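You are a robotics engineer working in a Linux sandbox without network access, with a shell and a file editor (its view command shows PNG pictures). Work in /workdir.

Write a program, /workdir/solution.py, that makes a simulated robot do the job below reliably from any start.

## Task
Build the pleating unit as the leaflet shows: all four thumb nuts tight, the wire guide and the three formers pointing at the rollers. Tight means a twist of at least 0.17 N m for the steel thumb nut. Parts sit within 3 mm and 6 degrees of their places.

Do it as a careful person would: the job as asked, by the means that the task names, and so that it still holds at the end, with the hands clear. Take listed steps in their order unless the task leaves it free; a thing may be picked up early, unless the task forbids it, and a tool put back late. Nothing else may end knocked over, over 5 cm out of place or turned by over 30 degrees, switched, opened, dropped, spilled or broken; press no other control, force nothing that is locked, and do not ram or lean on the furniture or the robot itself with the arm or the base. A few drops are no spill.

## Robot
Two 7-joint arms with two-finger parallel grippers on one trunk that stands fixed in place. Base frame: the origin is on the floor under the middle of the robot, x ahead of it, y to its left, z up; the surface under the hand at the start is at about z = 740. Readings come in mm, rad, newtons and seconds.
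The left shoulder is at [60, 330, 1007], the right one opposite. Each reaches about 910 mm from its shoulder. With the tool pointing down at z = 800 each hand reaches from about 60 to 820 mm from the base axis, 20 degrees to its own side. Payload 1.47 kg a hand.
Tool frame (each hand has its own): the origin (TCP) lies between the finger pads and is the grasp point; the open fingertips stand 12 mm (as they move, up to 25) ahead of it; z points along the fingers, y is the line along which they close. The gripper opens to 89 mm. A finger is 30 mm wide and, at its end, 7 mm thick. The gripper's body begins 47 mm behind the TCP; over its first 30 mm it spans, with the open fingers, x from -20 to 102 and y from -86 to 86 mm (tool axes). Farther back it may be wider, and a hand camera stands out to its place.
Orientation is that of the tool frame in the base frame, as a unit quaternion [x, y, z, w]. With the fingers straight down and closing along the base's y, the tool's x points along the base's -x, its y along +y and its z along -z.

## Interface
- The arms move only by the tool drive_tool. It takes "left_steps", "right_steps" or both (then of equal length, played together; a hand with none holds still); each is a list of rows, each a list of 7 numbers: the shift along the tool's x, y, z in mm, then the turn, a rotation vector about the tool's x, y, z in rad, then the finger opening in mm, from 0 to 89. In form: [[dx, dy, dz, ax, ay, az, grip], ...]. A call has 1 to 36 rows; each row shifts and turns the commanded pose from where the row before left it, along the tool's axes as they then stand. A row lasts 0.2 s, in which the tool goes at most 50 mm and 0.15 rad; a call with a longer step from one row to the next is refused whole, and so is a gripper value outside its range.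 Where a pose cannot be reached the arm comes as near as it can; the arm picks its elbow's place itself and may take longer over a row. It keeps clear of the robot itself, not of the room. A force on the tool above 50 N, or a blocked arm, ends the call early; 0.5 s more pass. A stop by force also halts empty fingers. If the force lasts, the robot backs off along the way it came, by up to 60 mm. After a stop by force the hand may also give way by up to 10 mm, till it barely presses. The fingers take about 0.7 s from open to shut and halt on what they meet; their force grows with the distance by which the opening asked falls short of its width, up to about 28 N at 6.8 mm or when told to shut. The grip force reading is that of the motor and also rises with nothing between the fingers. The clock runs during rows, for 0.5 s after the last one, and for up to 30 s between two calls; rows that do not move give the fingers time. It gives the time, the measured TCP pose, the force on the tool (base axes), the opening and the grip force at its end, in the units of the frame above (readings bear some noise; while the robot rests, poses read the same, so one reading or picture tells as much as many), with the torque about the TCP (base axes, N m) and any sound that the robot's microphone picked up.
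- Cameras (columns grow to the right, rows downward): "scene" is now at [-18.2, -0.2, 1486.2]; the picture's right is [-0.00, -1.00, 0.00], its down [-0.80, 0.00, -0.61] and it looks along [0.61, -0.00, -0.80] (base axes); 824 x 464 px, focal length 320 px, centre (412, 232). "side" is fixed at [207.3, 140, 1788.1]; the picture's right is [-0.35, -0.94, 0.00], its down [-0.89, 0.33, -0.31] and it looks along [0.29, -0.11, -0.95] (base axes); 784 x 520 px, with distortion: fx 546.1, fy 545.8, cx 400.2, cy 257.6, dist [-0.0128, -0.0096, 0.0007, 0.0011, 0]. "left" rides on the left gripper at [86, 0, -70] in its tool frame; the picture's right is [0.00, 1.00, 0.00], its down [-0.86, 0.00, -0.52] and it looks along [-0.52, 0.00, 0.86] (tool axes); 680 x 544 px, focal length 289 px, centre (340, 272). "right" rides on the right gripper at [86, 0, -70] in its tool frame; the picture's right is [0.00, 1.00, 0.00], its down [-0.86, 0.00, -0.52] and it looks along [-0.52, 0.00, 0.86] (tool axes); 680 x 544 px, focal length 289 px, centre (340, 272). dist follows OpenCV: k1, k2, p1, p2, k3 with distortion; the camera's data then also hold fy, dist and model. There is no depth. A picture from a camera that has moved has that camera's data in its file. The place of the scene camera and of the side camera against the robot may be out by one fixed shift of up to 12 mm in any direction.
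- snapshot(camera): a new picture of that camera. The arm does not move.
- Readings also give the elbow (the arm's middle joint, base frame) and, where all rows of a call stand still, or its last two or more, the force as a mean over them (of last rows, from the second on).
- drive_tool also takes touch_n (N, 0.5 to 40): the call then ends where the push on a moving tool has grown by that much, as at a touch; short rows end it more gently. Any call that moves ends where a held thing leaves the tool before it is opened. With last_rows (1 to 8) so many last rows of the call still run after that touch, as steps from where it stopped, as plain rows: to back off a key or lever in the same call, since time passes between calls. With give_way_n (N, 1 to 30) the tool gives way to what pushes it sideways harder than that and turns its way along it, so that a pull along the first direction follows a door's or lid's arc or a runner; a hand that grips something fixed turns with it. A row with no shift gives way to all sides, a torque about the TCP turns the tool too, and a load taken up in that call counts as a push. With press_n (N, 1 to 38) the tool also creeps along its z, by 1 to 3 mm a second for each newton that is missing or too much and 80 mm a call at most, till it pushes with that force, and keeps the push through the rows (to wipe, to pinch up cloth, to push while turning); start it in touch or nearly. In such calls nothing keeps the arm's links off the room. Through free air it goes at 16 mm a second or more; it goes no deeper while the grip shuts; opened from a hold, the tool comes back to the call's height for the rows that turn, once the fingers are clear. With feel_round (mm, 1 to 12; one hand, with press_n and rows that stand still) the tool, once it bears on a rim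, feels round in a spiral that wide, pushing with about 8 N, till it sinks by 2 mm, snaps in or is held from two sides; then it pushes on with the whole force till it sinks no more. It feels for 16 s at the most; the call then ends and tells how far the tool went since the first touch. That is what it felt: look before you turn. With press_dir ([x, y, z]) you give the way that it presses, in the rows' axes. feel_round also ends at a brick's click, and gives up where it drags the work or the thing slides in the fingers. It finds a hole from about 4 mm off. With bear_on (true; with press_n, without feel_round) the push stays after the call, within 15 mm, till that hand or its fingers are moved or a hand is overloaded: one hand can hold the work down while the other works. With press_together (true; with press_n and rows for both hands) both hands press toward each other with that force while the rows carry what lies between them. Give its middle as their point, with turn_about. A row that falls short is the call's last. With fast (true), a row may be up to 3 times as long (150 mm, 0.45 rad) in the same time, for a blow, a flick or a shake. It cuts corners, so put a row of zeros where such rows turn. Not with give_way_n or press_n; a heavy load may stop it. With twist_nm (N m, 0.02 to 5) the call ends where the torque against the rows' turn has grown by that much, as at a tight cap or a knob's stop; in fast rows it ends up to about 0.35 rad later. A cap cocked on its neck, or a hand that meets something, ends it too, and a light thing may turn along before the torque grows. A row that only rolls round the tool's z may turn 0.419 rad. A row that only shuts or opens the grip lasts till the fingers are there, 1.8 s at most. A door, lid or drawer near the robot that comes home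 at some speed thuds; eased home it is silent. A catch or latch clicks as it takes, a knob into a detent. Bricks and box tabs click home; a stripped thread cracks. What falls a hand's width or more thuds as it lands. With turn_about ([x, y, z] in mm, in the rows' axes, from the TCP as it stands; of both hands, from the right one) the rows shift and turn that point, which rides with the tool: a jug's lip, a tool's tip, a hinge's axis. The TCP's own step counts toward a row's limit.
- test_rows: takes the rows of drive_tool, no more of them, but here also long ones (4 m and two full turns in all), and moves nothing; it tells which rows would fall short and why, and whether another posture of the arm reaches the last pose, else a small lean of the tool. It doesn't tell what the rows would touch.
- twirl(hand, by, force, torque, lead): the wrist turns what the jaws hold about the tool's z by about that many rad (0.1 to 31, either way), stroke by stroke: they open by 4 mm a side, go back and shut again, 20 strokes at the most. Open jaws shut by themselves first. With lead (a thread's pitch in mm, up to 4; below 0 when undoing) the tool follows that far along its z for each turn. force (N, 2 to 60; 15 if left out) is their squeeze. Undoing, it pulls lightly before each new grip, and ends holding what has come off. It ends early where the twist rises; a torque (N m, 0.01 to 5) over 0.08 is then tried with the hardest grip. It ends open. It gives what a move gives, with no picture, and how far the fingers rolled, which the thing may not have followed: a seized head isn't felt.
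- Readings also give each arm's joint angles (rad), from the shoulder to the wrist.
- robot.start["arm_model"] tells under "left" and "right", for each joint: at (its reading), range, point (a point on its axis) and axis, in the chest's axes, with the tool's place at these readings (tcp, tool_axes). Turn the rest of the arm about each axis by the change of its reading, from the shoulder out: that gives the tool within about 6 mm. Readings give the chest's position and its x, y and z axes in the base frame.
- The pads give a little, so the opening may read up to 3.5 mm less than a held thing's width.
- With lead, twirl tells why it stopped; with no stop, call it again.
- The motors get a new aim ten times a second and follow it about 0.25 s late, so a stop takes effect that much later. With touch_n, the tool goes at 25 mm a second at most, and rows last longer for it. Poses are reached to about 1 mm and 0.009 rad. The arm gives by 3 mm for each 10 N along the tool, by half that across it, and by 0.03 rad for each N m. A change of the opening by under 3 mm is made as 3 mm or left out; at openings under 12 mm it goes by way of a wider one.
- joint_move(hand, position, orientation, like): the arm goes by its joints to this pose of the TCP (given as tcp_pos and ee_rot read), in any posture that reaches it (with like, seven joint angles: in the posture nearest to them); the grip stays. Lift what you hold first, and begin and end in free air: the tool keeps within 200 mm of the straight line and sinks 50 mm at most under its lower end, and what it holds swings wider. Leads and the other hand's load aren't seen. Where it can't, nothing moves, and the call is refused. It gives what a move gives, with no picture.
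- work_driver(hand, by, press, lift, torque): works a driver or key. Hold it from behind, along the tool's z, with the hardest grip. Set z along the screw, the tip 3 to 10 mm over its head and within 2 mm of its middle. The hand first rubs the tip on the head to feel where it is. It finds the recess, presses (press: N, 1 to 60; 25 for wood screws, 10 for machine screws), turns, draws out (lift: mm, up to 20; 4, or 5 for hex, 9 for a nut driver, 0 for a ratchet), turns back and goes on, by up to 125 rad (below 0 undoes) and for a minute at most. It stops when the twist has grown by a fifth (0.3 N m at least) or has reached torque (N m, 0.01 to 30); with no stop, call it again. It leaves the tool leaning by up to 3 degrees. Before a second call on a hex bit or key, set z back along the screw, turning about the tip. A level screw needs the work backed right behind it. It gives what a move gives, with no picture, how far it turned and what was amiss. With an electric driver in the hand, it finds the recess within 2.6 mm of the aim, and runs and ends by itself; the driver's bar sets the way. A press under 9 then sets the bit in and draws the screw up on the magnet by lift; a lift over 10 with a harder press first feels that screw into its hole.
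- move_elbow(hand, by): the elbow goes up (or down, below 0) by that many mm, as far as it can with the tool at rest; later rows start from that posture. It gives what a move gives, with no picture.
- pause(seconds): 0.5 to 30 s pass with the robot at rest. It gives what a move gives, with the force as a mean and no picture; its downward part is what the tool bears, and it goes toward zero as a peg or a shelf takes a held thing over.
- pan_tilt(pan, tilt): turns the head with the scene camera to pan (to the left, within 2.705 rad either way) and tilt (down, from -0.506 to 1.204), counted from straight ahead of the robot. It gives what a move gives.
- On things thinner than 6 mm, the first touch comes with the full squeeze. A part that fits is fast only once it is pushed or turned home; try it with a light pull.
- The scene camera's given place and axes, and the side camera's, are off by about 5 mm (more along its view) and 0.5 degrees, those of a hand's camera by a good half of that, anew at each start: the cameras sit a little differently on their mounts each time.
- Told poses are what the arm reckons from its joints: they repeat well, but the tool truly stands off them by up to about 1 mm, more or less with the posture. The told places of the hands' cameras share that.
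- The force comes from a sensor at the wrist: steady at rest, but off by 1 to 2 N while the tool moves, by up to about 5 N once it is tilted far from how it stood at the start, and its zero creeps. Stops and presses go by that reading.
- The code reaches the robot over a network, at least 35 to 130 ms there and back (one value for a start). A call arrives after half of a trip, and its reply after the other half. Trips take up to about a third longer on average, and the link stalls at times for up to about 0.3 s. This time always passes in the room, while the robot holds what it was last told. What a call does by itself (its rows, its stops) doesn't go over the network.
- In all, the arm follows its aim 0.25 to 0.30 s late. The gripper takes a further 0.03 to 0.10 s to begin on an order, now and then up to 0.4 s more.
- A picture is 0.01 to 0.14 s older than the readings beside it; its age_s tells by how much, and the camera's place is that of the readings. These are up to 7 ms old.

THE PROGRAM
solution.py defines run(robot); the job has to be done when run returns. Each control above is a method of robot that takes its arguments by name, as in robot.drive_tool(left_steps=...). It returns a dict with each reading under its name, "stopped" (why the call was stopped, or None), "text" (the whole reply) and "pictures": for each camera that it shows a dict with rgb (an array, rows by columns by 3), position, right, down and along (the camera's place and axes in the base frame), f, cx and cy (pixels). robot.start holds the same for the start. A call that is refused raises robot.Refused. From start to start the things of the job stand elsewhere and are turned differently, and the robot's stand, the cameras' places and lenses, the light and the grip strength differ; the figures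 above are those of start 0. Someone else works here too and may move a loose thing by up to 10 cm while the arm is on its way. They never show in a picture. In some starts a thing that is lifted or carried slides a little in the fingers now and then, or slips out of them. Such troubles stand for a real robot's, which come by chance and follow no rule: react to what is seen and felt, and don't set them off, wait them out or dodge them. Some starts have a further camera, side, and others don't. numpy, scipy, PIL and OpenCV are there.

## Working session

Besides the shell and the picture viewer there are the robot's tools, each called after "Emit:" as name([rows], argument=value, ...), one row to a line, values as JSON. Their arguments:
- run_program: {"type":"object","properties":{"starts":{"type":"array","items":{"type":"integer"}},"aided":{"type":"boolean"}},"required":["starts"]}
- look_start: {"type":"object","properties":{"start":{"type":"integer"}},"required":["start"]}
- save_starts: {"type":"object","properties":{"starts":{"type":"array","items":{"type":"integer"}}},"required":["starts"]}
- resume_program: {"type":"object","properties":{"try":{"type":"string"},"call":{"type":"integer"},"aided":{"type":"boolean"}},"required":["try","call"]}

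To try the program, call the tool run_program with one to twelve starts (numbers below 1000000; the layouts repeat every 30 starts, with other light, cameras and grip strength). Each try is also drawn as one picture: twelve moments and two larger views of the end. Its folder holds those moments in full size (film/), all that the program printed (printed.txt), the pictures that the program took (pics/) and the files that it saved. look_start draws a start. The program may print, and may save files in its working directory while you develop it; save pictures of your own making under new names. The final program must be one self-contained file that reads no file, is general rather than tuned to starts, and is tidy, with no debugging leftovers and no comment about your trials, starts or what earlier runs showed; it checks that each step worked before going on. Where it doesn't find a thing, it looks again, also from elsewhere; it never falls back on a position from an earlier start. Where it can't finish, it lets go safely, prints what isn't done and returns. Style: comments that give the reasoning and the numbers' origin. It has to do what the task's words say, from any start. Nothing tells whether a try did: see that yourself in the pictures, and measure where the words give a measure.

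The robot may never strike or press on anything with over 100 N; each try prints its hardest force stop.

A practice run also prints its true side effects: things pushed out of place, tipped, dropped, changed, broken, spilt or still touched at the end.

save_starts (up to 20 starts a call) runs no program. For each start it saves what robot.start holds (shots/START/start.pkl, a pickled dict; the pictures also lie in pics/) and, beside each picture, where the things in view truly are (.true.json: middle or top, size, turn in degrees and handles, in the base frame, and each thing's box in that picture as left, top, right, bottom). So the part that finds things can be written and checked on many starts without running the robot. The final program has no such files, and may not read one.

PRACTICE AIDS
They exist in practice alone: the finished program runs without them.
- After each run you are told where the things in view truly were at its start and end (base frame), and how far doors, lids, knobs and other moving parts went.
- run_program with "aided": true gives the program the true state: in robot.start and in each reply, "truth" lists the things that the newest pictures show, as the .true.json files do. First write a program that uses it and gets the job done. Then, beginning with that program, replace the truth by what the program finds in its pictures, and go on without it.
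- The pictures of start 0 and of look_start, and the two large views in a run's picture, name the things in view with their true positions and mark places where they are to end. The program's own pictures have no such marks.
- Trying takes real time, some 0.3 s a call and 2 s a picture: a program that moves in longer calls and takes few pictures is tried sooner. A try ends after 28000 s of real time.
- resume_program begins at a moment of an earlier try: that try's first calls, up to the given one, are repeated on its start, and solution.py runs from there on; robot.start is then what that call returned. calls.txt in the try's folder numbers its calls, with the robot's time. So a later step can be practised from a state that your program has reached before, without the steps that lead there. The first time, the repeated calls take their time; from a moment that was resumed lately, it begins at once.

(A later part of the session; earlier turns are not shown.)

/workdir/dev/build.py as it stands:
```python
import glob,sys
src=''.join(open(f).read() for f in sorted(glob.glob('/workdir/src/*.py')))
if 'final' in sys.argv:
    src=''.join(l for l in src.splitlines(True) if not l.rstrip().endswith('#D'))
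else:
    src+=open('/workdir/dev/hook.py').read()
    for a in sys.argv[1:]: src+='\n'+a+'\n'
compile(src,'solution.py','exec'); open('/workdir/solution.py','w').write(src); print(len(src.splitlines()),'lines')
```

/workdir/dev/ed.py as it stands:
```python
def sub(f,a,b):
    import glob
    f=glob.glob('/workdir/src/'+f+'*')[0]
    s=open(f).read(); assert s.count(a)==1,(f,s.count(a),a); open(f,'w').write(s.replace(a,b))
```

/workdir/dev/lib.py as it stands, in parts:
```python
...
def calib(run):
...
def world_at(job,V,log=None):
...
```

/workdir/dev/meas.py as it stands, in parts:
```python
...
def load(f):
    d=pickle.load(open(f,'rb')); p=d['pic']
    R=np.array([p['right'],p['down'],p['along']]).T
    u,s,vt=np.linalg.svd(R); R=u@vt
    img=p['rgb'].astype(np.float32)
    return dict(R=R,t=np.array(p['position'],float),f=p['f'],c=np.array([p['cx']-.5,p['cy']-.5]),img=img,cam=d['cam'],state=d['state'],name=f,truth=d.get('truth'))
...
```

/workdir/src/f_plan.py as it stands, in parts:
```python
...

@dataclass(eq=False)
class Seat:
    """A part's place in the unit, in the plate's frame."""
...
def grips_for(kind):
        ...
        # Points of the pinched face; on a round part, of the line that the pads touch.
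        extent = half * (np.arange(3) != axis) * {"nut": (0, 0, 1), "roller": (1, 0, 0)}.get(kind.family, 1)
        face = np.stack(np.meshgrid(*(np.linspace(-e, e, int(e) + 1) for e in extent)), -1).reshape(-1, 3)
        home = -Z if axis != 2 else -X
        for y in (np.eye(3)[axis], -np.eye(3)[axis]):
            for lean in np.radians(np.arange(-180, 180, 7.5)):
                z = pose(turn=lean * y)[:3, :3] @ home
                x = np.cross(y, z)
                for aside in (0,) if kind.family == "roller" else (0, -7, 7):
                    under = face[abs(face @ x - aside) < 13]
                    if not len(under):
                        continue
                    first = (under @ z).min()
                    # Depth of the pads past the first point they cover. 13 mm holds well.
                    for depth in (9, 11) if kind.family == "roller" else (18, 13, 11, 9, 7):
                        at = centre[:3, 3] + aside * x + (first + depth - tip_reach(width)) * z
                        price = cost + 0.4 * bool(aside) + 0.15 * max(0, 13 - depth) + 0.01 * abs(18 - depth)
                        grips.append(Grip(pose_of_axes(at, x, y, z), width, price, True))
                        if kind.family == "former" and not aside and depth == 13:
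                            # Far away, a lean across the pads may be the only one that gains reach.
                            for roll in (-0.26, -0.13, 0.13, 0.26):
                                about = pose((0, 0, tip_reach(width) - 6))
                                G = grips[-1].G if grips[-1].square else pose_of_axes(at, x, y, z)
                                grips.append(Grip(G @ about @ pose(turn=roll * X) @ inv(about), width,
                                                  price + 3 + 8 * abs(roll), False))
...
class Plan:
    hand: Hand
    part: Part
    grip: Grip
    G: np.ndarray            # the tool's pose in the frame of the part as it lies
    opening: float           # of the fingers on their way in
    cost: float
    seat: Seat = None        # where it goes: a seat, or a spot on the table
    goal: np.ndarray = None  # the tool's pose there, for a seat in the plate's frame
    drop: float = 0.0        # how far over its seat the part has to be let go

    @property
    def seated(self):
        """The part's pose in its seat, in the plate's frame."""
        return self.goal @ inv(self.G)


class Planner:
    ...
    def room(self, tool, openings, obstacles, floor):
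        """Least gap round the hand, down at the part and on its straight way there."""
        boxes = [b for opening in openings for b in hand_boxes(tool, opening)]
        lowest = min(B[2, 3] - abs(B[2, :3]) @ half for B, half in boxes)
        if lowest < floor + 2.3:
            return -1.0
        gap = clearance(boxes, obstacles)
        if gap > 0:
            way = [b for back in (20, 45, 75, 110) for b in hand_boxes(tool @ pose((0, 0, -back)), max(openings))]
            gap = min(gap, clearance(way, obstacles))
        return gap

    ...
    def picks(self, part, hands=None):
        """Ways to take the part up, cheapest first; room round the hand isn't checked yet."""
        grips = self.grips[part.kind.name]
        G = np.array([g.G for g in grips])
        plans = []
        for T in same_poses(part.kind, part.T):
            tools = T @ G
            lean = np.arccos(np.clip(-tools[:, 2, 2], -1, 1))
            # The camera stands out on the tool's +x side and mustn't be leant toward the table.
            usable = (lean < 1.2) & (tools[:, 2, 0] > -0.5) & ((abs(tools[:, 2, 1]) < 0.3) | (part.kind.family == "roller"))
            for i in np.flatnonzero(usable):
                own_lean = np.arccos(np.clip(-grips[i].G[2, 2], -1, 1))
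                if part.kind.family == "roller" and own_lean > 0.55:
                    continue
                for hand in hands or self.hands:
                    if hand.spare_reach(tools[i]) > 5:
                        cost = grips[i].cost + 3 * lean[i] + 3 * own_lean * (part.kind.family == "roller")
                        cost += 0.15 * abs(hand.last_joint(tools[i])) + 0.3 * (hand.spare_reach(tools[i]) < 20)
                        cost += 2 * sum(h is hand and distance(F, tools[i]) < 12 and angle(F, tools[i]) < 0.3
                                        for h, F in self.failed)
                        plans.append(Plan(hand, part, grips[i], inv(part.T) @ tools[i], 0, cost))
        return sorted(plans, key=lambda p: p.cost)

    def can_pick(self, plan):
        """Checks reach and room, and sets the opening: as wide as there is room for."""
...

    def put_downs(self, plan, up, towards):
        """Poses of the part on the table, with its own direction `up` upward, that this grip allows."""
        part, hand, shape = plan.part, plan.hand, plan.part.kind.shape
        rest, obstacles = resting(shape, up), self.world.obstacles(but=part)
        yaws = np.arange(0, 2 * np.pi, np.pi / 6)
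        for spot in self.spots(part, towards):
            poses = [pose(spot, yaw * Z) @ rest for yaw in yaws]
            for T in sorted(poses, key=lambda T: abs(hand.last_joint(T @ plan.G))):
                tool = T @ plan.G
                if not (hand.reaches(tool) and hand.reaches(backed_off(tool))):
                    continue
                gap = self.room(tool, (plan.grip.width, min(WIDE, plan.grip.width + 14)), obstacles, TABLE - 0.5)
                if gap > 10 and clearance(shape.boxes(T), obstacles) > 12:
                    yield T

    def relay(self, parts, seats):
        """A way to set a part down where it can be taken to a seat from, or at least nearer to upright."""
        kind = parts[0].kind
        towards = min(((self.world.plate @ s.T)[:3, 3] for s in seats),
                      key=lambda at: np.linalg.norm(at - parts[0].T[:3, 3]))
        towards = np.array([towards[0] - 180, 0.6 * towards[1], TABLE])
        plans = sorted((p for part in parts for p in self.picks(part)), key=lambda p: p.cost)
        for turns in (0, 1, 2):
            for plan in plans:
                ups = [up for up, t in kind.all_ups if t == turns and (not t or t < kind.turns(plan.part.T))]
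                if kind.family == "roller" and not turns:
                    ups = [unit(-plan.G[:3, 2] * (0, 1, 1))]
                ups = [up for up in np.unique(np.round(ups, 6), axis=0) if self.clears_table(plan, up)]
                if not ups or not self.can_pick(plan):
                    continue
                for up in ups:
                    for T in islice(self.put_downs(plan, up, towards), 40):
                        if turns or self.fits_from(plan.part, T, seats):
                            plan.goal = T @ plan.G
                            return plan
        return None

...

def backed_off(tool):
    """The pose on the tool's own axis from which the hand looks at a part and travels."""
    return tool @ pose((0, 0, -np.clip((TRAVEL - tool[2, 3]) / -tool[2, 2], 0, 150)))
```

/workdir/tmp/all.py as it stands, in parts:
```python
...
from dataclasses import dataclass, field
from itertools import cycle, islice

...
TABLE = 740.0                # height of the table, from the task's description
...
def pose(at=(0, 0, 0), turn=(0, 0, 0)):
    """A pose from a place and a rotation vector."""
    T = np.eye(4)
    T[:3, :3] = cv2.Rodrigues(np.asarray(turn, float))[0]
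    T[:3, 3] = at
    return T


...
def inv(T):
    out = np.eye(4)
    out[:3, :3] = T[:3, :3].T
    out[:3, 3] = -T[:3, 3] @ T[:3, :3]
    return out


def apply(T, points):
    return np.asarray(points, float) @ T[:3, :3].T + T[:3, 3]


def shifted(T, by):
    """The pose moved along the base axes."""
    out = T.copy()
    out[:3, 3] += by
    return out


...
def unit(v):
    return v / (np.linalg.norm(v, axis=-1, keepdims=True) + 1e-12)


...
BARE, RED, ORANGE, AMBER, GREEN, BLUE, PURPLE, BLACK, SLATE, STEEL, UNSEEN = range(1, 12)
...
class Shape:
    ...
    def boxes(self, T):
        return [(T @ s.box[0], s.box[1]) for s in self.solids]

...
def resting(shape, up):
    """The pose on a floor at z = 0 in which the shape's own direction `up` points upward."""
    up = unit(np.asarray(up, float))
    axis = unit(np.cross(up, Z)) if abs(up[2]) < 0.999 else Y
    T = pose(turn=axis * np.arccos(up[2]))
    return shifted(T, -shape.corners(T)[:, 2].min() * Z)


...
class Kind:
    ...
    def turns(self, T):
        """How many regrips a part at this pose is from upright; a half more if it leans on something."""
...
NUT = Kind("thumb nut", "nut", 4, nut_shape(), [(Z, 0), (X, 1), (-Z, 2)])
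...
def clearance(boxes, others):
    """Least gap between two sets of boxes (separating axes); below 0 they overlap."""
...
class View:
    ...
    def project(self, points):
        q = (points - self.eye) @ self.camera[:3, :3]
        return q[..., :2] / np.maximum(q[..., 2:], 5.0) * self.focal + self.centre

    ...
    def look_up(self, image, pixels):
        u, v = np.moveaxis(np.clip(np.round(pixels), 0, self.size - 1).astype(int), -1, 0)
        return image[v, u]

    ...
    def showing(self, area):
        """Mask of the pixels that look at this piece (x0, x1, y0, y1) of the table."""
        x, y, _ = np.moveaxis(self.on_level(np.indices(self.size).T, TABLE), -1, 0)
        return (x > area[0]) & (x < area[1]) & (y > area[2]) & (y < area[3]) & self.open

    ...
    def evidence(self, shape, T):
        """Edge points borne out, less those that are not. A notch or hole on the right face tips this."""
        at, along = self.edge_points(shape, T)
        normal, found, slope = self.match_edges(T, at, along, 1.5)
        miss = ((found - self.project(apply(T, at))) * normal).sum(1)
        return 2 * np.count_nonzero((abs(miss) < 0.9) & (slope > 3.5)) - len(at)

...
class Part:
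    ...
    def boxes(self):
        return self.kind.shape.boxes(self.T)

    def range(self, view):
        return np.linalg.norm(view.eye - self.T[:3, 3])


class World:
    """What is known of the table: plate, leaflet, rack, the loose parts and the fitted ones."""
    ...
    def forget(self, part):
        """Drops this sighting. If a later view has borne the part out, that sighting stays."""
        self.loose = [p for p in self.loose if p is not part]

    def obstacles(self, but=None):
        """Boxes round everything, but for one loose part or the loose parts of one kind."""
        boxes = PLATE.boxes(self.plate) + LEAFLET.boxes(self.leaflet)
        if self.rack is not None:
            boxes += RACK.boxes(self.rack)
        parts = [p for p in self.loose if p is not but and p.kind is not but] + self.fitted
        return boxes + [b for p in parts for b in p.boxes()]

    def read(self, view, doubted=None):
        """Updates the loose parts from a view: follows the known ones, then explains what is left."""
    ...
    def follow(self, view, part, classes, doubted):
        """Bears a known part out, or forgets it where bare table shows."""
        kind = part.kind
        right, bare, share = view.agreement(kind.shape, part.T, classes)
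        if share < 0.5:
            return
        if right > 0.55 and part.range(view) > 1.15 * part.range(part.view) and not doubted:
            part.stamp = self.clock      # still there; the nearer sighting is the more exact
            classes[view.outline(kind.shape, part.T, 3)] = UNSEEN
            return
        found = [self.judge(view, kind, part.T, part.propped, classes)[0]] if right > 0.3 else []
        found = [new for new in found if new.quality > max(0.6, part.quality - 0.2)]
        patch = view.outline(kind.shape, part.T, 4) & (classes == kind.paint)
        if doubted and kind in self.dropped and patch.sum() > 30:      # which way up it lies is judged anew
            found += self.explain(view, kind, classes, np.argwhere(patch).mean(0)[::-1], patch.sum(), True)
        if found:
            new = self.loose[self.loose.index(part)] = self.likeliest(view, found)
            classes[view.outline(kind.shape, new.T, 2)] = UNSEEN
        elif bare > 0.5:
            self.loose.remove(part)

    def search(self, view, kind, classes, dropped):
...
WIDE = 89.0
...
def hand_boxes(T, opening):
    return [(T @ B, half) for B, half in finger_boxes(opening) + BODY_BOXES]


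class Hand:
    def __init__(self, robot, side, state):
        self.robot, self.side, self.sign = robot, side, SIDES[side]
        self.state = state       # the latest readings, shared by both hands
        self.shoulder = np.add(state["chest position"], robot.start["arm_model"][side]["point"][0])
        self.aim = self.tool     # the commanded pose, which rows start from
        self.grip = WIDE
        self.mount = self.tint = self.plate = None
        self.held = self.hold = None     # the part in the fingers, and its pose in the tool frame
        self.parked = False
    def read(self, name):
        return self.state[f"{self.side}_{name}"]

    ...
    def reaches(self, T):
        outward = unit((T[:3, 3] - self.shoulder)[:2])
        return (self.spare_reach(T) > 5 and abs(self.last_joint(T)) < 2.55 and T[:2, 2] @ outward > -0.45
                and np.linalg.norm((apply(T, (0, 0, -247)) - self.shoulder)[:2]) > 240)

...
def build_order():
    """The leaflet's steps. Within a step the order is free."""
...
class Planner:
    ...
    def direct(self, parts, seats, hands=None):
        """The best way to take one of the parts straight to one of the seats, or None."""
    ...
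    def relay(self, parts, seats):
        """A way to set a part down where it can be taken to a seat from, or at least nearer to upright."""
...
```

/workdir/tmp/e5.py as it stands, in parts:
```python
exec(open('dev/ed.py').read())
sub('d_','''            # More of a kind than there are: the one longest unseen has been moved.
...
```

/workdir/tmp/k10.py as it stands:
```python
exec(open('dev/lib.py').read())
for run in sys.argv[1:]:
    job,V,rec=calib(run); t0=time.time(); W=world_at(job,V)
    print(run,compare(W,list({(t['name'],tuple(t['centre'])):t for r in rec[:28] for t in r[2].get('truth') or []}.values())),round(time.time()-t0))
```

View /workdir/tmp/a.png

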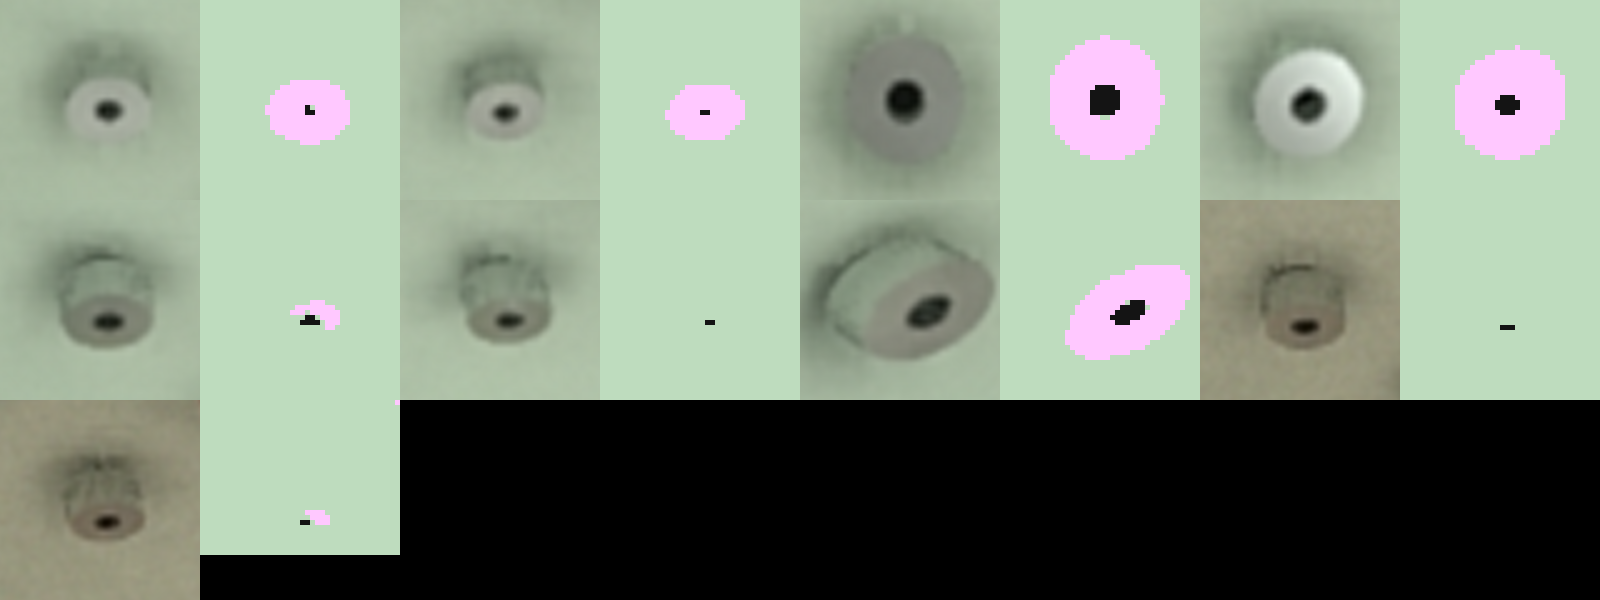

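```bash
cd /workdir && cat > tmp/k12.py <<'EOF'
exec(open('dev/lib.py').read())
job,V,rec=calib('012_start10'); ims=[]
for n in (9,11,13,15,28):
    v=V[n](); sm=cv2.GaussianBlur(v.rgb,(0,0),1)/v.tint
    for at in ((587,-247,754.),(641,-303,754.)):
        o=[]
        for d in ((8,0,0),(-8,0,0),(30,0,-14)):
            c=v.look_up(sm,v.project(np.add(at,d))); o.append(c/c[1])
        print(n,v.tint,*o)
v=V[13](); sm=cv2.GaussianBlur(v.rgb,(0,0),1)/v.tint
m=(v.paint==BARE)&v.showing((300,780,-480,560))
for c in (0,2): print(np.percentile((sm[...,c]/sm[...,1])[m],[.1,1,50,99,99.9]))
EOF
python tmp/k12.py
```

```text
9 [0.91 1.   0.87] [1.06 1.   1.06] [1.06 1.   1.05] [1.   1.   0.99]
9 [0.91 1.   0.87] [1.07 1.   1.06] [1.07 1.   1.06] [1. 1. 1.]
11 [0.91 1.   0.87] [1.06 1.   1.07] [1.06 1.   1.05] [1.   1.   0.99]
11 [0.91 1.   0.87] [1.05 1.   1.09] [1.05 1.   1.08] [1. 1. 1.]
13 [0.91 1.   0.87] [1.06 1.   1.01] [1.03 1.   0.99] [1.   1.   0.99]
13 [0.91 1.   0.87] [1.05 1.   0.99] [1.04 1.   0.97] [1. 1. 1.]
15 [0.91 1.   0.87] [1.08 1.   1.03] [1.07 1.   1.02] [1. 1. 1.]
15 [0.91 1.   0.87] [1.   1.   0.98] [1. 1. 1.] [1. 1. 1.]
28 [1.01 1.   0.84] [1.06 1.   0.98] [1.06 1.   0.98] [1.   1.   0.99]
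28 [1.01 1.   0.84] [1.07 1.   0.99] [1.08 1.   0.99] [1.01 1.   0.99]
[0.98 0.98 1.   1.02 1.12]
[0.8  0.96 1.   1.02 1.06]
```

```bash
cd /workdir && cat > tmp/e6.py <<'EOF'
exec(open('dev/ed.py').read())
sub('d_','''        elif bare > 0.5:
            self.loose.remove(part)
''','''        elif bare > 0.5 and (kind.paint != STEEL or view.evidence(kind.shape, part.T) < 0):
            self.forget(part)    # seen aslant, steel can take the table's colour, so its edges must be gone too
''')
EOF
python tmp/e6.py; python tmp/k10.py 012_start0 012_start10; python dev/build.py "SKIP_TWIRL=True"
```

```text
012_start0 n=16 dmed=0.9 qmin=0.82 qmed=0.87  14
012_start10 n=16 dmed=1.4 qmin=0.77 qmed=0.89 red roller d=[ 2.6  6.4 -8. ] a=0.00 rest=0.0 q=0.91 15
1898 lines
```

```bash
cd /workdir && cat > tmp/k13.py <<'EOF'
exec(open('dev/lib.py').read())
job,V,rec=calib('012_start0'); W=pickle.load(open('tmp/w0.pkl','rb')) if 0 else world_at(job,V)
steps=build_order(); rng=np.random.default_rng(int(sys.argv[1])); P=Planner(W,job.hands); loose=list(W.loose)
for i,seats in enumerate(steps):
    kind=seats[0].kind
    if kind.family=='roller' or kind.name not in sys.argv[2]: continue
    W.fitted=[Part(s.kind,W.plate@s.T) for st in steps[:i] for s in st]
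    later={s.kind for st in steps[i+1:] for s in st}
    for r,(up,_) in zip(kind.rests,kind.ups):
        out=[]
        for trial in range(3):
            W.loose=[p for p in loose if p.kind in later]
            while True:
                T=pose((rng.uniform(380,760),rng.uniform(-400,400),TABLE),rng.uniform(0,6.3)*Z)@r
                if clearance(kind.shape.boxes(T),W.obstacles())>3: break
            part=Part(kind,T); W.loose.append(part); t0=time.time(); hist=[]
            for k in range(5):
                plan=P.direct([part],seats) or P.relay([part],seats)
                if plan is None: hist.append(f'NONE@{part.T[:2,3].round()}'); break
                if plan.seat: hist.append('seat'); break
                part.T=plan.goal@inv(plan.G); hist.append(f"{kind.turns(part.T):.0f}({np.degrees(np.arccos(-(plan.part.T@plan.G)[2,2])):.0f},{plan.cost:.1f})")
            out.append('>'.join(hist)+f' {time.time()-t0:.0f}s')
        print(kind.name,np.round(up,1),*out,sep=' | ',flush=True)
EOF
(timeout 560 python tmp/k13.py 1 "gold saddle black saddle blue saddle thumb nut" > tmp/o1.txt 2>&1 & timeout 560 python tmp/k13.py 2 "purple former yellow former orange wire guide" > tmp/o2.txt 2>&1; wait); cat tmp/o1.txt tmp/o2.txt
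```

```text
gold saddle | [0. 0. 1.] | seat 0s | seat 0s | seat 0s
gold saddle | [1. 0. 0.] | 0(68,4.2)>seat 1s | 0(68,4.4)>seat 1s | 0(68,4.1)>seat 1s
gold saddle | [0. 1. 0.] | 0(68,1.4)>seat 1s | seat 0s | seat 0s
gold saddle | [-0. -0. -1.] | 1(68,1.2)>seat 1s | 1(68,1.4)>seat 1s | 1(68,1.2)>0(68,1.3)>seat 2s
black saddle | [0. 0. 1.] | seat 0s | seat 0s | seat 0s
black saddle | [1. 0. 0.] | 0(68,2.8)>seat 1s | 0(68,2.9)>seat 1s | 0(68,3.1)>seat 1s
black saddle | [0. 1. 0.] | 0(68,1.2)>seat 1s | seat 0s | seat 0s
blue saddle | [0. 0. 1.] | seat 0s | seat 0s | seat 0s
blue saddle | [1. 0. 0.] | 0(68,4.2)>seat 1s | NONE@[700. -88.] 0s | 0(68,4.4)>seat 1s
blue saddle | [0. 1. 0.] | NONE@[456. 391.] 1s | 0(68,1.2)>seat 1s | NONE@[ 724. -387.] 0s
blue saddle | [-0. -0. -1.] | 1(53,2.1)>seat 1s | 1(68,1.3)>0(68,1.3)>seat 2s | 1(68,1.4)>0(68,1.3)>seat 2s
thumb nut | [0. 0. 1.] | seat 1s | seat 1s | seat 0s
thumb nut | [1. 0. 0.] | NONE@[489. 226.] 1s | NONE@[409. 370.] 1s | NONE@[ 393. -251.] 1s
thumb nut | [-0. -0. -1.] | NONE@[ 597. -273.] 2s | NONE@[439.   8.] 3s | NONE@[ 397. -260.] 3s
purple former | [0. 0. 1.] | seat 0s | seat 0s | seat 0s
purple former | [0. 1. 0.] | 0(68,1.9)>seat 1s | 0(68,1.6)>seat 1s | 0(60,2.7)>seat 1s
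purple former | [  0 -28  38] | seat 0s | seat 0s | seat 0s
purple former | [1. 0. 0.] | NONE@[695.  -2.] 0s | 1(68,3.4)>0(68,1.6)>seat 2s | 1(68,3.2)>0(68,1.6)>seat 2s
purple former | [-1. -0. -0.] | 1(68,3.2)>0(68,1.9)>seat 1s | 1(68,3.3)>0(68,1.9)>seat 1s | 1(68,3.3)>0(68,1.6)>seat 1s
purple former | [-0. -0. -1.] | 1(68,1.7)>0(68,1.6)>seat 1s | 1(68,1.7)>0(68,1.6)>seat 1s | 1(40,8.1)>0(68,1.9)>seat 1s
yellow former | [0. 0. 1.] | seat 0s | seat 0s | 0(8,0.7)>seat 1s
yellow former | [0. 1. 0.] | 0(68,1.6)>seat 1s | 0(68,1.6)>seat 1s | 0(68,2.2)>seat 1s
yellow former | [  0 -34  38] | seat 0s | seat 0s | seat 0s
yellow former | [1. 0. 0.] | 0(60,4.2)>seat 1s | 0(60,4.4)>seat 1s | 0(60,4.2)>seat 1s
yellow former | [-1. -0. -0.] | NONE@[ 748. -365.] 0s | 0(60,4.3)>seat 1s | 0(60,4.4)>seat 1s
yellow former | [-0. -0. -1.] | 1(68,1.9)>0(68,1.6)>seat 1s | NONE@[ 739. -204.] 0s | 1(68,1.9)>0(68,1.6)>seat 1s
orange wire guide | [0. 0. 1.] | 0(0,0.0)>seat 1s | seat 0s | seat 0s
orange wire guide | [0. 1. 0.] | NONE@[ 750. -186.] 0s | 0(68,2.2)>seat 1s | 0(68,1.4)>seat 1s
orange wire guide | [  0.  -36.2  38. ] | seat 0s | seat 0s | 0(45,0.1)>seat 0s
orange wire guide | [1. 0. 0.] | 0(68,2.9)>seat 1s | 0(38,4.7)>seat 1s | 0(68,2.8)>seat 1s
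orange wire guide | [-1. -0. -0.] | 0(67,2.9)>seat 1s | 0(67,2.7)>seat 1s | 0(60,4.4)>seat 1s
orange wire guide | [-0. -0. -1.] | NONE@[ 659. -188.] 1s | 1(68,1.6)>0(68,1.3)>seat 1s | 1(60,5.9)>0(68,1.3)>seat 1s
```

```bash
cd /workdir && cat > tmp/e7.py <<'EOF'
exec(open('dev/ed.py').read())
sub('f_','''                for aside in (0,) if kind.family == "roller" else (0, -7, 7):
                    under = face[abs(face @ x - aside) < 13]
''','''                # Leant far, a finger's corner would meet the table, so it is then set aside by up to 11 mm.
                for aside in (0,) if kind.family == "roller" else (0, -7, 7, -11, 11):
                    under = face[abs(face @ x - aside) < 13]
''')
sub('f_','price = cost + 0.4 * bool(aside) + ','price = cost + 0.008 * aside ** 2 + ')
old=open('src/f_plan.py').read()
a=old.index('    def relay(self'); b=old.index('def backed_off')
sub('f_',old[a:b],'''    def turnings(self, parts, turns):
        """Picks after which a part can be set down that many regrips from upright, each with its up."""
        found = []
        for part in parts:
            kind = part.kind
            rests = [(up, resting(kind.shape, up)) for up, t in kind.all_ups if t == turns]
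            for plan in self.picks(part):
                if kind.family == "roller" and not turns:        # a round part rests on any side
                    rests = [(up, resting(kind.shape, up)) for up in [unit(-plan.G[:3, 2] * (0, 1, 1))]]
                elif kind is NUT and turns == 1:
                    rests = [(up, resting(kind.shape, up)) for up in [unit(-plan.G[:3, 2] * (1, 1, 0))] if up.any()]
                for up, rest in rests:
                    tool = rest @ plan.G
                    if tool[2, 2] < -0.35 and abs(tool[2, 1]) < 0.3:
                        found.append((plan.cost + 4 * np.arccos(min(1, -tool[2, 2])) ** 2, plan, up, tool))
        for _, plan, up, tool in sorted(found, key=lambda f: f[0]):
            if self.room(tool, (plan.grip.width,), [], -0.5) > 0 and self.can_pick(plan):
                yield plan, up

    def relay(self, parts, seats):
        """A way to set a part down where it can be taken to a seat from, or at least nearer to upright."""
        towards = min(((self.world.plate @ s.T)[:3, 3] for s in seats),
                      key=lambda at: np.linalg.norm(at - parts[0].T[:3, 3]))
        towards = np.array([towards[0] - 180, 0.6 * towards[1], TABLE])
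        for turns in (0, 1, 2):
            for plan, up in islice(self.turnings(parts, turns), 8):
                for T in islice(self.put_downs(plan, up, towards), 24):
                    if self.leads_on(plan.part, T, seats, turns):
                        plan.goal = T @ plan.G
                        return plan
        return None

    def leads_on(self, part, T, seats, turns):
        """Whether the part, if it lay at T, could be taken to a seat or turned nearer to upright."""
        lying, part.T = part.T, T
        try:
            if turns:
                return any(next(self.turnings([part], fewer), None) for fewer in range(turns))
            plan = self.direct([part], seats)
            return plan is not None and plan.cost < 2.2
        finally:
            part.T = lying


''')
EOF
python tmp/e7.py; sed -i 's/part.T=plan.goal@inv(plan.G); hist.append(f"{kind.turns(part.T):.0f}({np.degrees(np.arccos(-(plan.part.T@plan.G)\[2,2\])):.0f},{plan.cost:.1f})")/l0=np.degrees(np.arccos(-(part.T@plan.G)[2,2])); part.T=plan.goal@inv(plan.G); hist.append(f"{kind.turns(part.T):.0f}({l0:.0f},{np.degrees(np.arccos(-plan.goal[2,2])):.0f})")/' tmp/k13.py
(timeout 560 python tmp/k13.py 1 "gold saddle black saddle blue saddle thumb nut" > tmp/o1.txt 2>&1 & timeout 560 python tmp/k13.py 2 "purple former yellow former orange wire guide" > tmp/o2.txt 2>&1; wait); cat tmp/o1.txt tmp/o2.txt | grep -v "\[0. 0. 1.\] | seat 0s | seat 0s | seat 0s"
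```

```text
gold saddle | [1. 0. 0.] | 0(22,68)>seat 2s | 0(60,30)>seat 2s | 0(22,68)>seat 2s
gold saddle | [0. 1. 0.] | 0(45,45)>seat 2s | seat 0s | seat 0s
gold saddle | [-0. -0. -1.] | 1(60,30)>seat 2s | 1(45,45)>0(30,60)>seat 3s | 1(68,23)>0(22,68)>seat 3s
black saddle | [1. 0. 0.] | 0(68,23)>seat 1s | 0(67,23)>seat 1s | 0(53,38)>seat 1s
black saddle | [0. 1. 0.] | 0(67,23)>seat 1s | seat 1s | seat 1s
blue saddle | [1. 0. 0.] | 0(22,68)>seat 2s | 1(0,0)>0(22,68)>seat 3s | 0(22,68)>seat 2s
blue saddle | [0. 1. 0.] | 1(0,0)>seat 2s | 0(22,68)>seat 1s | 1(0,0)>0(30,60)>seat 3s
blue saddle | [-0. -0. -1.] | 1(45,45)>seat 1s | 1(68,23)>seat 1s | 1(60,30)>seat 2s
thumb nut | [0. 0. 1.] | seat 1s | seat 1s | seat 1s
thumb nut | [1. 0. 0.] | NONE@[489. 226.] 92s | NONE@[409. 370.] 94s | NONE@[ 393. -251.] 96s
purple former | [0. 1. 0.] | 0(52,38)>seat 1s | 0(22,68)>seat 1s | 0(52,38)>seat 1s
purple former | [  0 -28  38] | seat 0s | seat 0s | seat 0s
purple former | [1. 0. 0.] | 2(8,8)>1(53,38)>0(30,60)>seat 4s | 1(52,38)>0(52,38)>seat 3s | 1(23,68)>0(52,38)>seat 3s
purple former | [-1. -0. -0.] | 1(30,60)>0(52,38)>seat 2s | 1(30,60)>0(52,38)>seat 2s | 1(30,60)>0(52,38)>seat 2s
purple former | [-0. -0. -1.] | 1(30,60)>0(30,60)>seat 2s | 1(68,23)>0(52,38)>seat 2s | 1(54,40)>0(52,38)>seat 2s
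yellow former | [0. 0. 1.] | seat 0s | seat 0s | 0(8,8)>seat 1s
yellow former | [0. 1. 0.] | 0(52,38)>seat 1s | 0(22,68)>seat 1s | 0(22,68)>seat 1s
yellow former | [  0 -34  38] | seat 0s | seat 0s | seat 0s
yellow former | [1. 0. 0.] | 0(30,60)>seat 1s | 0(30,60)>seat 1s | 0(30,60)>seat 1s
yellow former | [-1. -0. -0.] | 2(0,0)>0(30,60)>seat 2s | 0(30,60)>seat 1s | 0(30,60)>seat 1s
yellow former | [-0. -0. -1.] | 1(68,23)>0(52,38)>seat 2s | 2(0,0)>1(68,23)>0(45,45)>seat 3s | 1(68,23)>0(45,45)>seat 2s
orange wire guide | [0. 0. 1.] | 0(0,0)>seat 2s | seat 0s | seat 0s
orange wire guide | [0. 1. 0.] | 1(8,8)>0(60,30)>seat 2s | 0(52,38)>seat 1s | 0(22,68)>seat 1s
orange wire guide | [  0.  -36.2  38. ] | seat 0s | seat 0s | 0(1,45)>seat 1s
orange wire guide | [1. 0. 0.] | 0(22,68)>seat 1s | 0(52,38)>seat 1s | 0(22,68)>seat 1s
orange wire guide | [-1. -0. -0.] | 0(52,37)>seat 1s | 0(22,67)>seat 1s | 0(52,37)>seat 1s
orange wire guide | [-0. -0. -1.] | 2(0,0)>1(53,38)>0(60,30)>seat 4s | 1(68,23)>0(52,38)>seat 2s | 1(54,40)>0(60,30)>seat 2s
```

```bash
cd /workdir && cat > tmp/k14.py <<'EOF'
exec(open('dev/lib.py').read())
job,V,rec=calib('012_start0'); W=World(job.hands[0].plate,pose((900,0,740))); P=Planner(W,job.hands)
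rest=NUT.rests[0]
for g in P.grips[NUT.name]:
    tool=rest@g.G; lean=np.degrees(np.arccos(-tool[2,2]))
    if 35<lean<70 and g.G[0,1]>0:
        b=hand_boxes(tool,24); low=[B[2,3]-abs(B[2,:3])@h for B,h in b]
        if min(low[:6])>0.5: print(round(lean),round(tool[2,0],2),apply(inv(g.G),(0,0,2)),np.round(low,1))
EOF
python tmp/k14.py | head -40
```

```text
68 -0.92 [11.    0.   14.01] [  1.1   5.5  18.5   1.1   5.5  18.5  24.  -52.6  17.   20.4]
68 -0.92 [11.    0.   16.01] [  1.8   6.3  19.3   1.8   6.3  19.3  24.8 -51.9  17.8  21.2]
68 -0.92 [11.    0.   18.01] [  2.6   7.   20.    2.6   7.   20.   25.6 -51.1  18.6  22. ]
68 -0.92 [11.    0.   20.01] [  3.4   7.8  20.8   3.4   7.8  20.8  26.3 -50.4  19.3  22.7]
60 -0.87 [11.   0.  16.6] [  1.3   7.4  24.4   1.3   7.4  24.4  33.  -38.9  30.7  38.5]
60 -0.87 [11.   0.  18.6] [  2.3   8.4  25.4   2.3   8.4  25.4  34.  -37.9  31.7  39.5]
60 -0.87 [11.   0.  20.6] [  3.3   9.4  26.4   3.3   9.4  26.4  35.  -36.9  32.7  40.5]
53 -0.79 [11.    0.   17.14] [  1.    8.7  29.4   1.    8.7  29.4  40.9 -24.9  43.3  55.5]
53 -0.79 [11.    0.   19.14] [  2.2   9.9  30.6   2.2   9.9  30.6  42.1 -23.7  44.5  56.7]
53 -0.79 [11.    0.   21.14] [  3.4  11.1  31.8   3.4  11.1  31.8  43.3 -22.5  45.7  57.9]
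45 -0.71 [ 7.    0.   21.64] [  0.9  10.1  34.1   0.9  10.1  34.1  48.3 -10.3  55.4  71.7]
45 -0.71 [11.    0.   17.64] [  0.9  10.1  34.1   0.9  10.1  34.1  48.3 -10.3  55.4  71.7]
45 -0.71 [11.    0.   19.64] [ 2.3 11.5 35.5  2.3 11.5 35.5 49.8 -8.9 56.8 73.1]
45 -0.71 [11.    0.   21.64] [ 3.7 12.9 37.   3.7 12.9 37.  51.2 -7.5 58.2 74.5]
38 -0.61 [ 7.    0.   22.07] [ 1.7 12.2 39.2  1.7 12.2 39.2 55.9  5.4 67.5 87.6]
38 -0.61 [11.    0.   18.07] [ 1.  11.5 38.5  1.  11.5 38.5 55.1  4.6 66.8 86.9]
38 -0.61 [11.    0.   20.07] [ 2.6 13.1 40.   2.6 13.1 40.  56.7  6.2 68.4 88.4]
38 -0.61 [11.    0.   22.07] [ 4.2 14.7 41.6  4.2 14.7 41.6 58.3  7.8 69.9 90. ]
38 0.61 [-7.    0.   22.07] [ 1.7 12.2 39.2  1.7 12.2 39.2 55.9 80.2 67.5 80.3]
38 0.61 [-11.     0.    18.07] [ 1.  11.5 38.5  1.  11.5 38.5 55.1 79.5 66.8 79.6]
38 0.61 [-11.     0.    20.07] [ 2.6 13.1 40.   2.6 13.1 40.  56.7 81.1 68.4 81.1]
38 0.61 [-11.     0.    22.07] [ 4.2 14.7 41.6  4.2 14.7 41.6 58.3 82.7 69.9 82.7]
45 0.71 [-7.    0.   21.64] [ 0.9 10.1 34.1  0.9 10.1 34.1 48.3 76.6 55.4 63.2]
45 0.71 [-11.     0.    17.64] [ 0.9 10.1 34.1  0.9 10.1 34.1 48.3 76.6 55.4 63.2]
45 0.71 [-11.     0.    19.64] [ 2.3 11.5 35.5  2.3 11.5 35.5 49.8 78.  56.8 64.6]
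45 0.71 [-11.     0.    21.64] [ 3.7 12.9 37.   3.7 12.9 37.  51.2 79.5 58.2 66. ]
53 0.79 [-11.     0.    17.14] [ 1.   8.7 29.4  1.   8.7 29.4 40.9 72.6 43.3 45.9]
53 0.79 [-11.     0.    19.14] [ 2.2  9.9 30.6  2.2  9.9 30.6 42.1 73.9 44.5 47.2]
53 0.79 [-11.     0.    21.14] [ 3.4 11.1 31.8  3.4 11.1 31.8 43.3 75.1 45.7 48.4]
60 0.87 [-11.    0.   16.6] [ 1.3  7.4 24.4  1.3  7.4 24.4 33.  67.6 30.7 28.1]
60 0.87 [-11.    0.   18.6] [ 2.3  8.4 25.4  2.3  8.4 25.4 34.  68.6 31.7 29.1]
60 0.87 [-11.    0.   20.6] [ 3.3  9.4 26.4  3.3  9.4 26.4 35.  69.6 32.7 30.1]
68 0.92 [-11.     0.    14.01] [ 1.1  5.5 18.5  1.1  5.5 18.5 24.  61.  17.   9.3]
68 0.92 [-11.     0.    16.01] [ 1.8  6.3 19.3  1.8  6.3 19.3 24.8 61.8 17.8 10.1]
68 0.92 [-11.     0.    18.01] [ 2.6  7.  20.   2.6  7.  20.  25.6 62.5 18.6 10.9]
68 0.92 [-11.     0.    20.01] [ 3.4  7.8 20.8  3.4  7.8 20.8 26.3 63.3 19.3 11.6]
```

```bash
cd /workdir && cat > tmp/e8.py <<'EOF'
exec(open('dev/ed.py').read())
sub('a_','from itertools import cycle, islice','from functools import lru_cache\nfrom itertools import cycle, islice, product')
sub('e_','''class Hand:
''','''@lru_cache(maxsize=None)
def hand_corners(opening):
    signs = np.array(list(product((-1, 1), repeat=3)))
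    return np.vstack([apply(B, signs * half) for B, half in hand_boxes(np.eye(4), opening)])


def lowest(tools, opening):
    """The height of the hand's lowest corner, for one tool pose or a stack of them."""
    return (tools[..., 2, :3] @ hand_corners(float(opening)).T).min(-1) + tools[..., 2, 3]


class Hand:
''')
sub('f_','''                # Leant far, a finger's corner would meet the table, so it is then set aside by up to 11 mm.
                for aside in (0,) if kind.family == "roller" else (0, -7, 7, -11, 11):
''','''                # Leant far, a finger's corner would meet the table unless the finger is set aside.
                for aside in {"roller": (0,), "nut": (0, -7, 7, -11, 11, -15)}.get(kind.family, (0, -7, 7, -11, 11)):
''')
sub('f_','''        boxes = [b for opening in openings for b in hand_boxes(tool, opening)]
        lowest = min(B[2, 3] - abs(B[2, :3]) @ half for B, half in boxes)
        if lowest < floor + 2.3:
            return -1.0
        gap = clearance(boxes, obstacles)
''','''        if min(lowest(tool, opening) for opening in openings) < floor + FLOOR_GAP:
            return -1.0
        gap = clearance([b for opening in openings for b in hand_boxes(tool, opening)], obstacles)
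''')
sub('f_','''@dataclass(eq=False)
class Seat:''','''FLOOR_GAP = 2.3              # under the fingers: the arm is off by 1 mm, and so may the part's height be


@dataclass(eq=False)
class Seat:''')
sub('f_','''            for i in np.flatnonzero(usable):
                own_lean''','''            for i in np.flatnonzero(usable):
                if lowest(tools[i], grips[i].width) < TABLE + FLOOR_GAP:
                    continue
                own_lean''')
sub('f_','''    def put_downs(self, plan, up, towards):
        """Poses of the part on the table, with its own direction `up` upward, that this grip allows."""
        part, hand, shape = plan.part, plan.hand, plan.part.kind.shape
        rest, obstacles = resting(shape, up), self.world.obstacles(but=part)
''','''    def put_downs(self, plan, rest, towards):
        """Poses of the part on the table, resting that way, that this grip allows."""
        part, hand, shape = plan.part, plan.hand, plan.part.kind.shape
        obstacles = self.world.obstacles(but=part)
''')
sub('f_','''                tool = T @ plan.G
                if not (hand.reaches(tool) and hand.reaches(backed_off(tool))):
                    continue
                gap = self.room(tool, (plan.grip.width, min(WIDE, plan.grip.width + 14)), obstacles, TABLE - 0.5)
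''','''                tool = shifted(T @ plan.G, plan.drop * Z)
                if not (hand.reaches(tool) and hand.reaches(backed_off(tool))):
                    continue
                gap = self.room(tool, (plan.grip.width, min(WIDE, plan.grip.width + 14)), obstacles, TABLE - 1)
''')
old=open('src/f_plan.py').read()
a=old.index('    def turnings(self'); b=old.index('    def relay(self')
sub('f_',old[a:b],'''    def turnings(self, parts, turns):
        """Picks after which a part can be set down that many regrips from upright, each with that rest."""
        found = []
        for part in parts:
            kind = part.kind
            rests = [resting(kind.shape, up) for up, t in kind.all_ups if t == turns]
            for plan in self.picks(part):
                if (kind.family, turns) in (("roller", 0), ("nut", 1)):      # a round part rests on any side
                    up = -plan.G[:3, 2] * ((1, 1, 0) if kind is NUT else (0, 1, 1))
                    rests = [resting(kind.shape, up)] if np.linalg.norm(up) > 0.35 else []
                for rest in rests:
                    tool = rest @ plan.G
                    drop = max(0, FLOOR_GAP - 0.5 - lowest(tool, plan.grip.width))
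                    # A nut is too small for the fingers to clear the table both before and after a quarter turn.
                    if tool[2, 2] < -0.35 and abs(tool[2, 1]) < 0.3 and drop <= 10 * (kind is NUT):
                        cost = plan.cost + 4 * np.arccos(min(1, -tool[2, 2])) ** 2 + 0.5 * drop
                        found.append((cost, plan, rest, drop))
        for _, plan, rest, drop in sorted(found, key=lambda f: f[0]):
            if self.can_pick(plan):
                plan.drop = drop
                yield plan, rest

''')
sub('f_','''            for plan, up in islice(self.turnings(parts, turns), 8):
                for T in islice(self.put_downs(plan, up, towards), 24):
                    if self.leads_on(plan.part, T, seats, turns):
                        plan.goal = T @ plan.G
''','''            for plan, rest in islice(self.turnings(parts, turns), 8):
                for T in islice(self.put_downs(plan, rest, towards), 24):
                    if self.leads_on(plan.part, T, seats, turns):
                        plan.goal = shifted(T @ plan.G, plan.drop * Z)
''')
sub('f_','# how far over its seat the part has to be let go','# how far over its place the part has to be let go')
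EOF
python tmp/e8.py; sed -i 's/part.T=plan.goal@inv(plan.G);/part.T=shifted(plan.goal@inv(plan.G),-plan.drop*Z);/; s/:.0f})")/:.0f},d{plan.drop:.0f},{apply(inv(plan.grip.G),kind.shape.solids[0].box[0][:3,3]).round()[::2]})")/' tmp/k13.py
(timeout 280 python tmp/k13.py 1 "thumb nut" > tmp/o1.txt 2>&1 & timeout 280 python tmp/k13.py 2 "blue saddle green former" > tmp/o2.txt 2>&1; wait); cat tmp/o1.txt tmp/o2.txt
```

```text
thumb nut | [0. 0. 1.] | seat 0s | seat 0s | seat 0s
thumb nut | [1. 0. 0.] | 1(0,0,d0,[ 0. 16.])>0(52,38,d9,[-7. 22.])>seat 1s | 1(0,0,d0,[ 0. 16.])>0(52,38,d9,[-7. 22.])>seat 1s | 0(67,23,d3,[-7. 23.])>seat 1s
thumb nut | [-0. -0. -1.] | NONE@[487. -12.] 26s | NONE@[745. 180.] 26s | NONE@[ 485. -271.] 27s
blue saddle | [0. 0. 1.] | seat 0s | seat 0s | seat 0s
blue saddle | [1. 0. 0.] | 0(22,68,d0,[-7. 21.])>seat 1s | 0(22,68,d0,[-7. 21.])>seat 1s | 0(22,68,d0,[-7. 21.])>seat 1s
blue saddle | [0. 1. 0.] | 0(22,68,d0,[ 0. 48.])>seat 1s | 1(0,0,d0,[ 0. 43.])>seat 2s | 1(0,0,d0,[ 0. 48.])>0(30,60,d0,[-0. 42.])>seat 2s
blue saddle | [-0. -0. -1.] | 1(68,23,d0,[ 0. 48.])>seat 1s | 1(68,23,d0,[ 0. 48.])>seat 1s | 1(68,23,d0,[ 0. 48.])>seat 1s
green former | [0. 0. 1.] | seat 0s | seat 0s | seat 0s
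green former | [0. 1. 0.] | 0(52,38,d0,[ 0. 32.])>seat 1s | 0(22,68,d0,[ 0. 31.])>seat 1s | 0(52,38,d0,[ 0. 32.])>seat 1s
green former | [  0 -31  38] | seat 0s | seat 0s | seat 0s
green former | [1. 0. 0.] | 1(52,38,d0,[ 0. 28.])>0(45,45,d0,[ 7. 34.])>seat 2s | 1(53,38,d0,[ 0. 28.])>0(52,38,d0,[ 0. 32.])>seat 2s | 2(0,0,d0,[ 0. 18.])>1(52,37,d0,[ 0. 28.])>0(52,38,d0,[ 0. 32.])>seat 4s
green former | [-1. -0. -0.] | 1(52,38,d0,[ 0. 28.])>0(52,38,d0,[ 0. 32.])>seat 2s | 1(23,68,d0,[-7. 27.])>0(52,38,d0,[ 0. 32.])>seat 2s | 1(30,60,d0,[-7. 28.])>0(52,38,d0,[ 0. 32.])>seat 2s
green former | [-0. -0. -1.] | 1(30,60,d0,[ 0. 32.])>0(30,60,d0,[ 0. 30.])>seat 2s | 1(30,60,d0,[ 0. 32.])>0(52,38,d0,[ 0. 32.])>seat 2s | 2(0,0,d0,[ 0. 23.])>1(68,23,d0,[ 0. 24.])>0(52,38,d0,[ 0. 32.])>seat 3s
```

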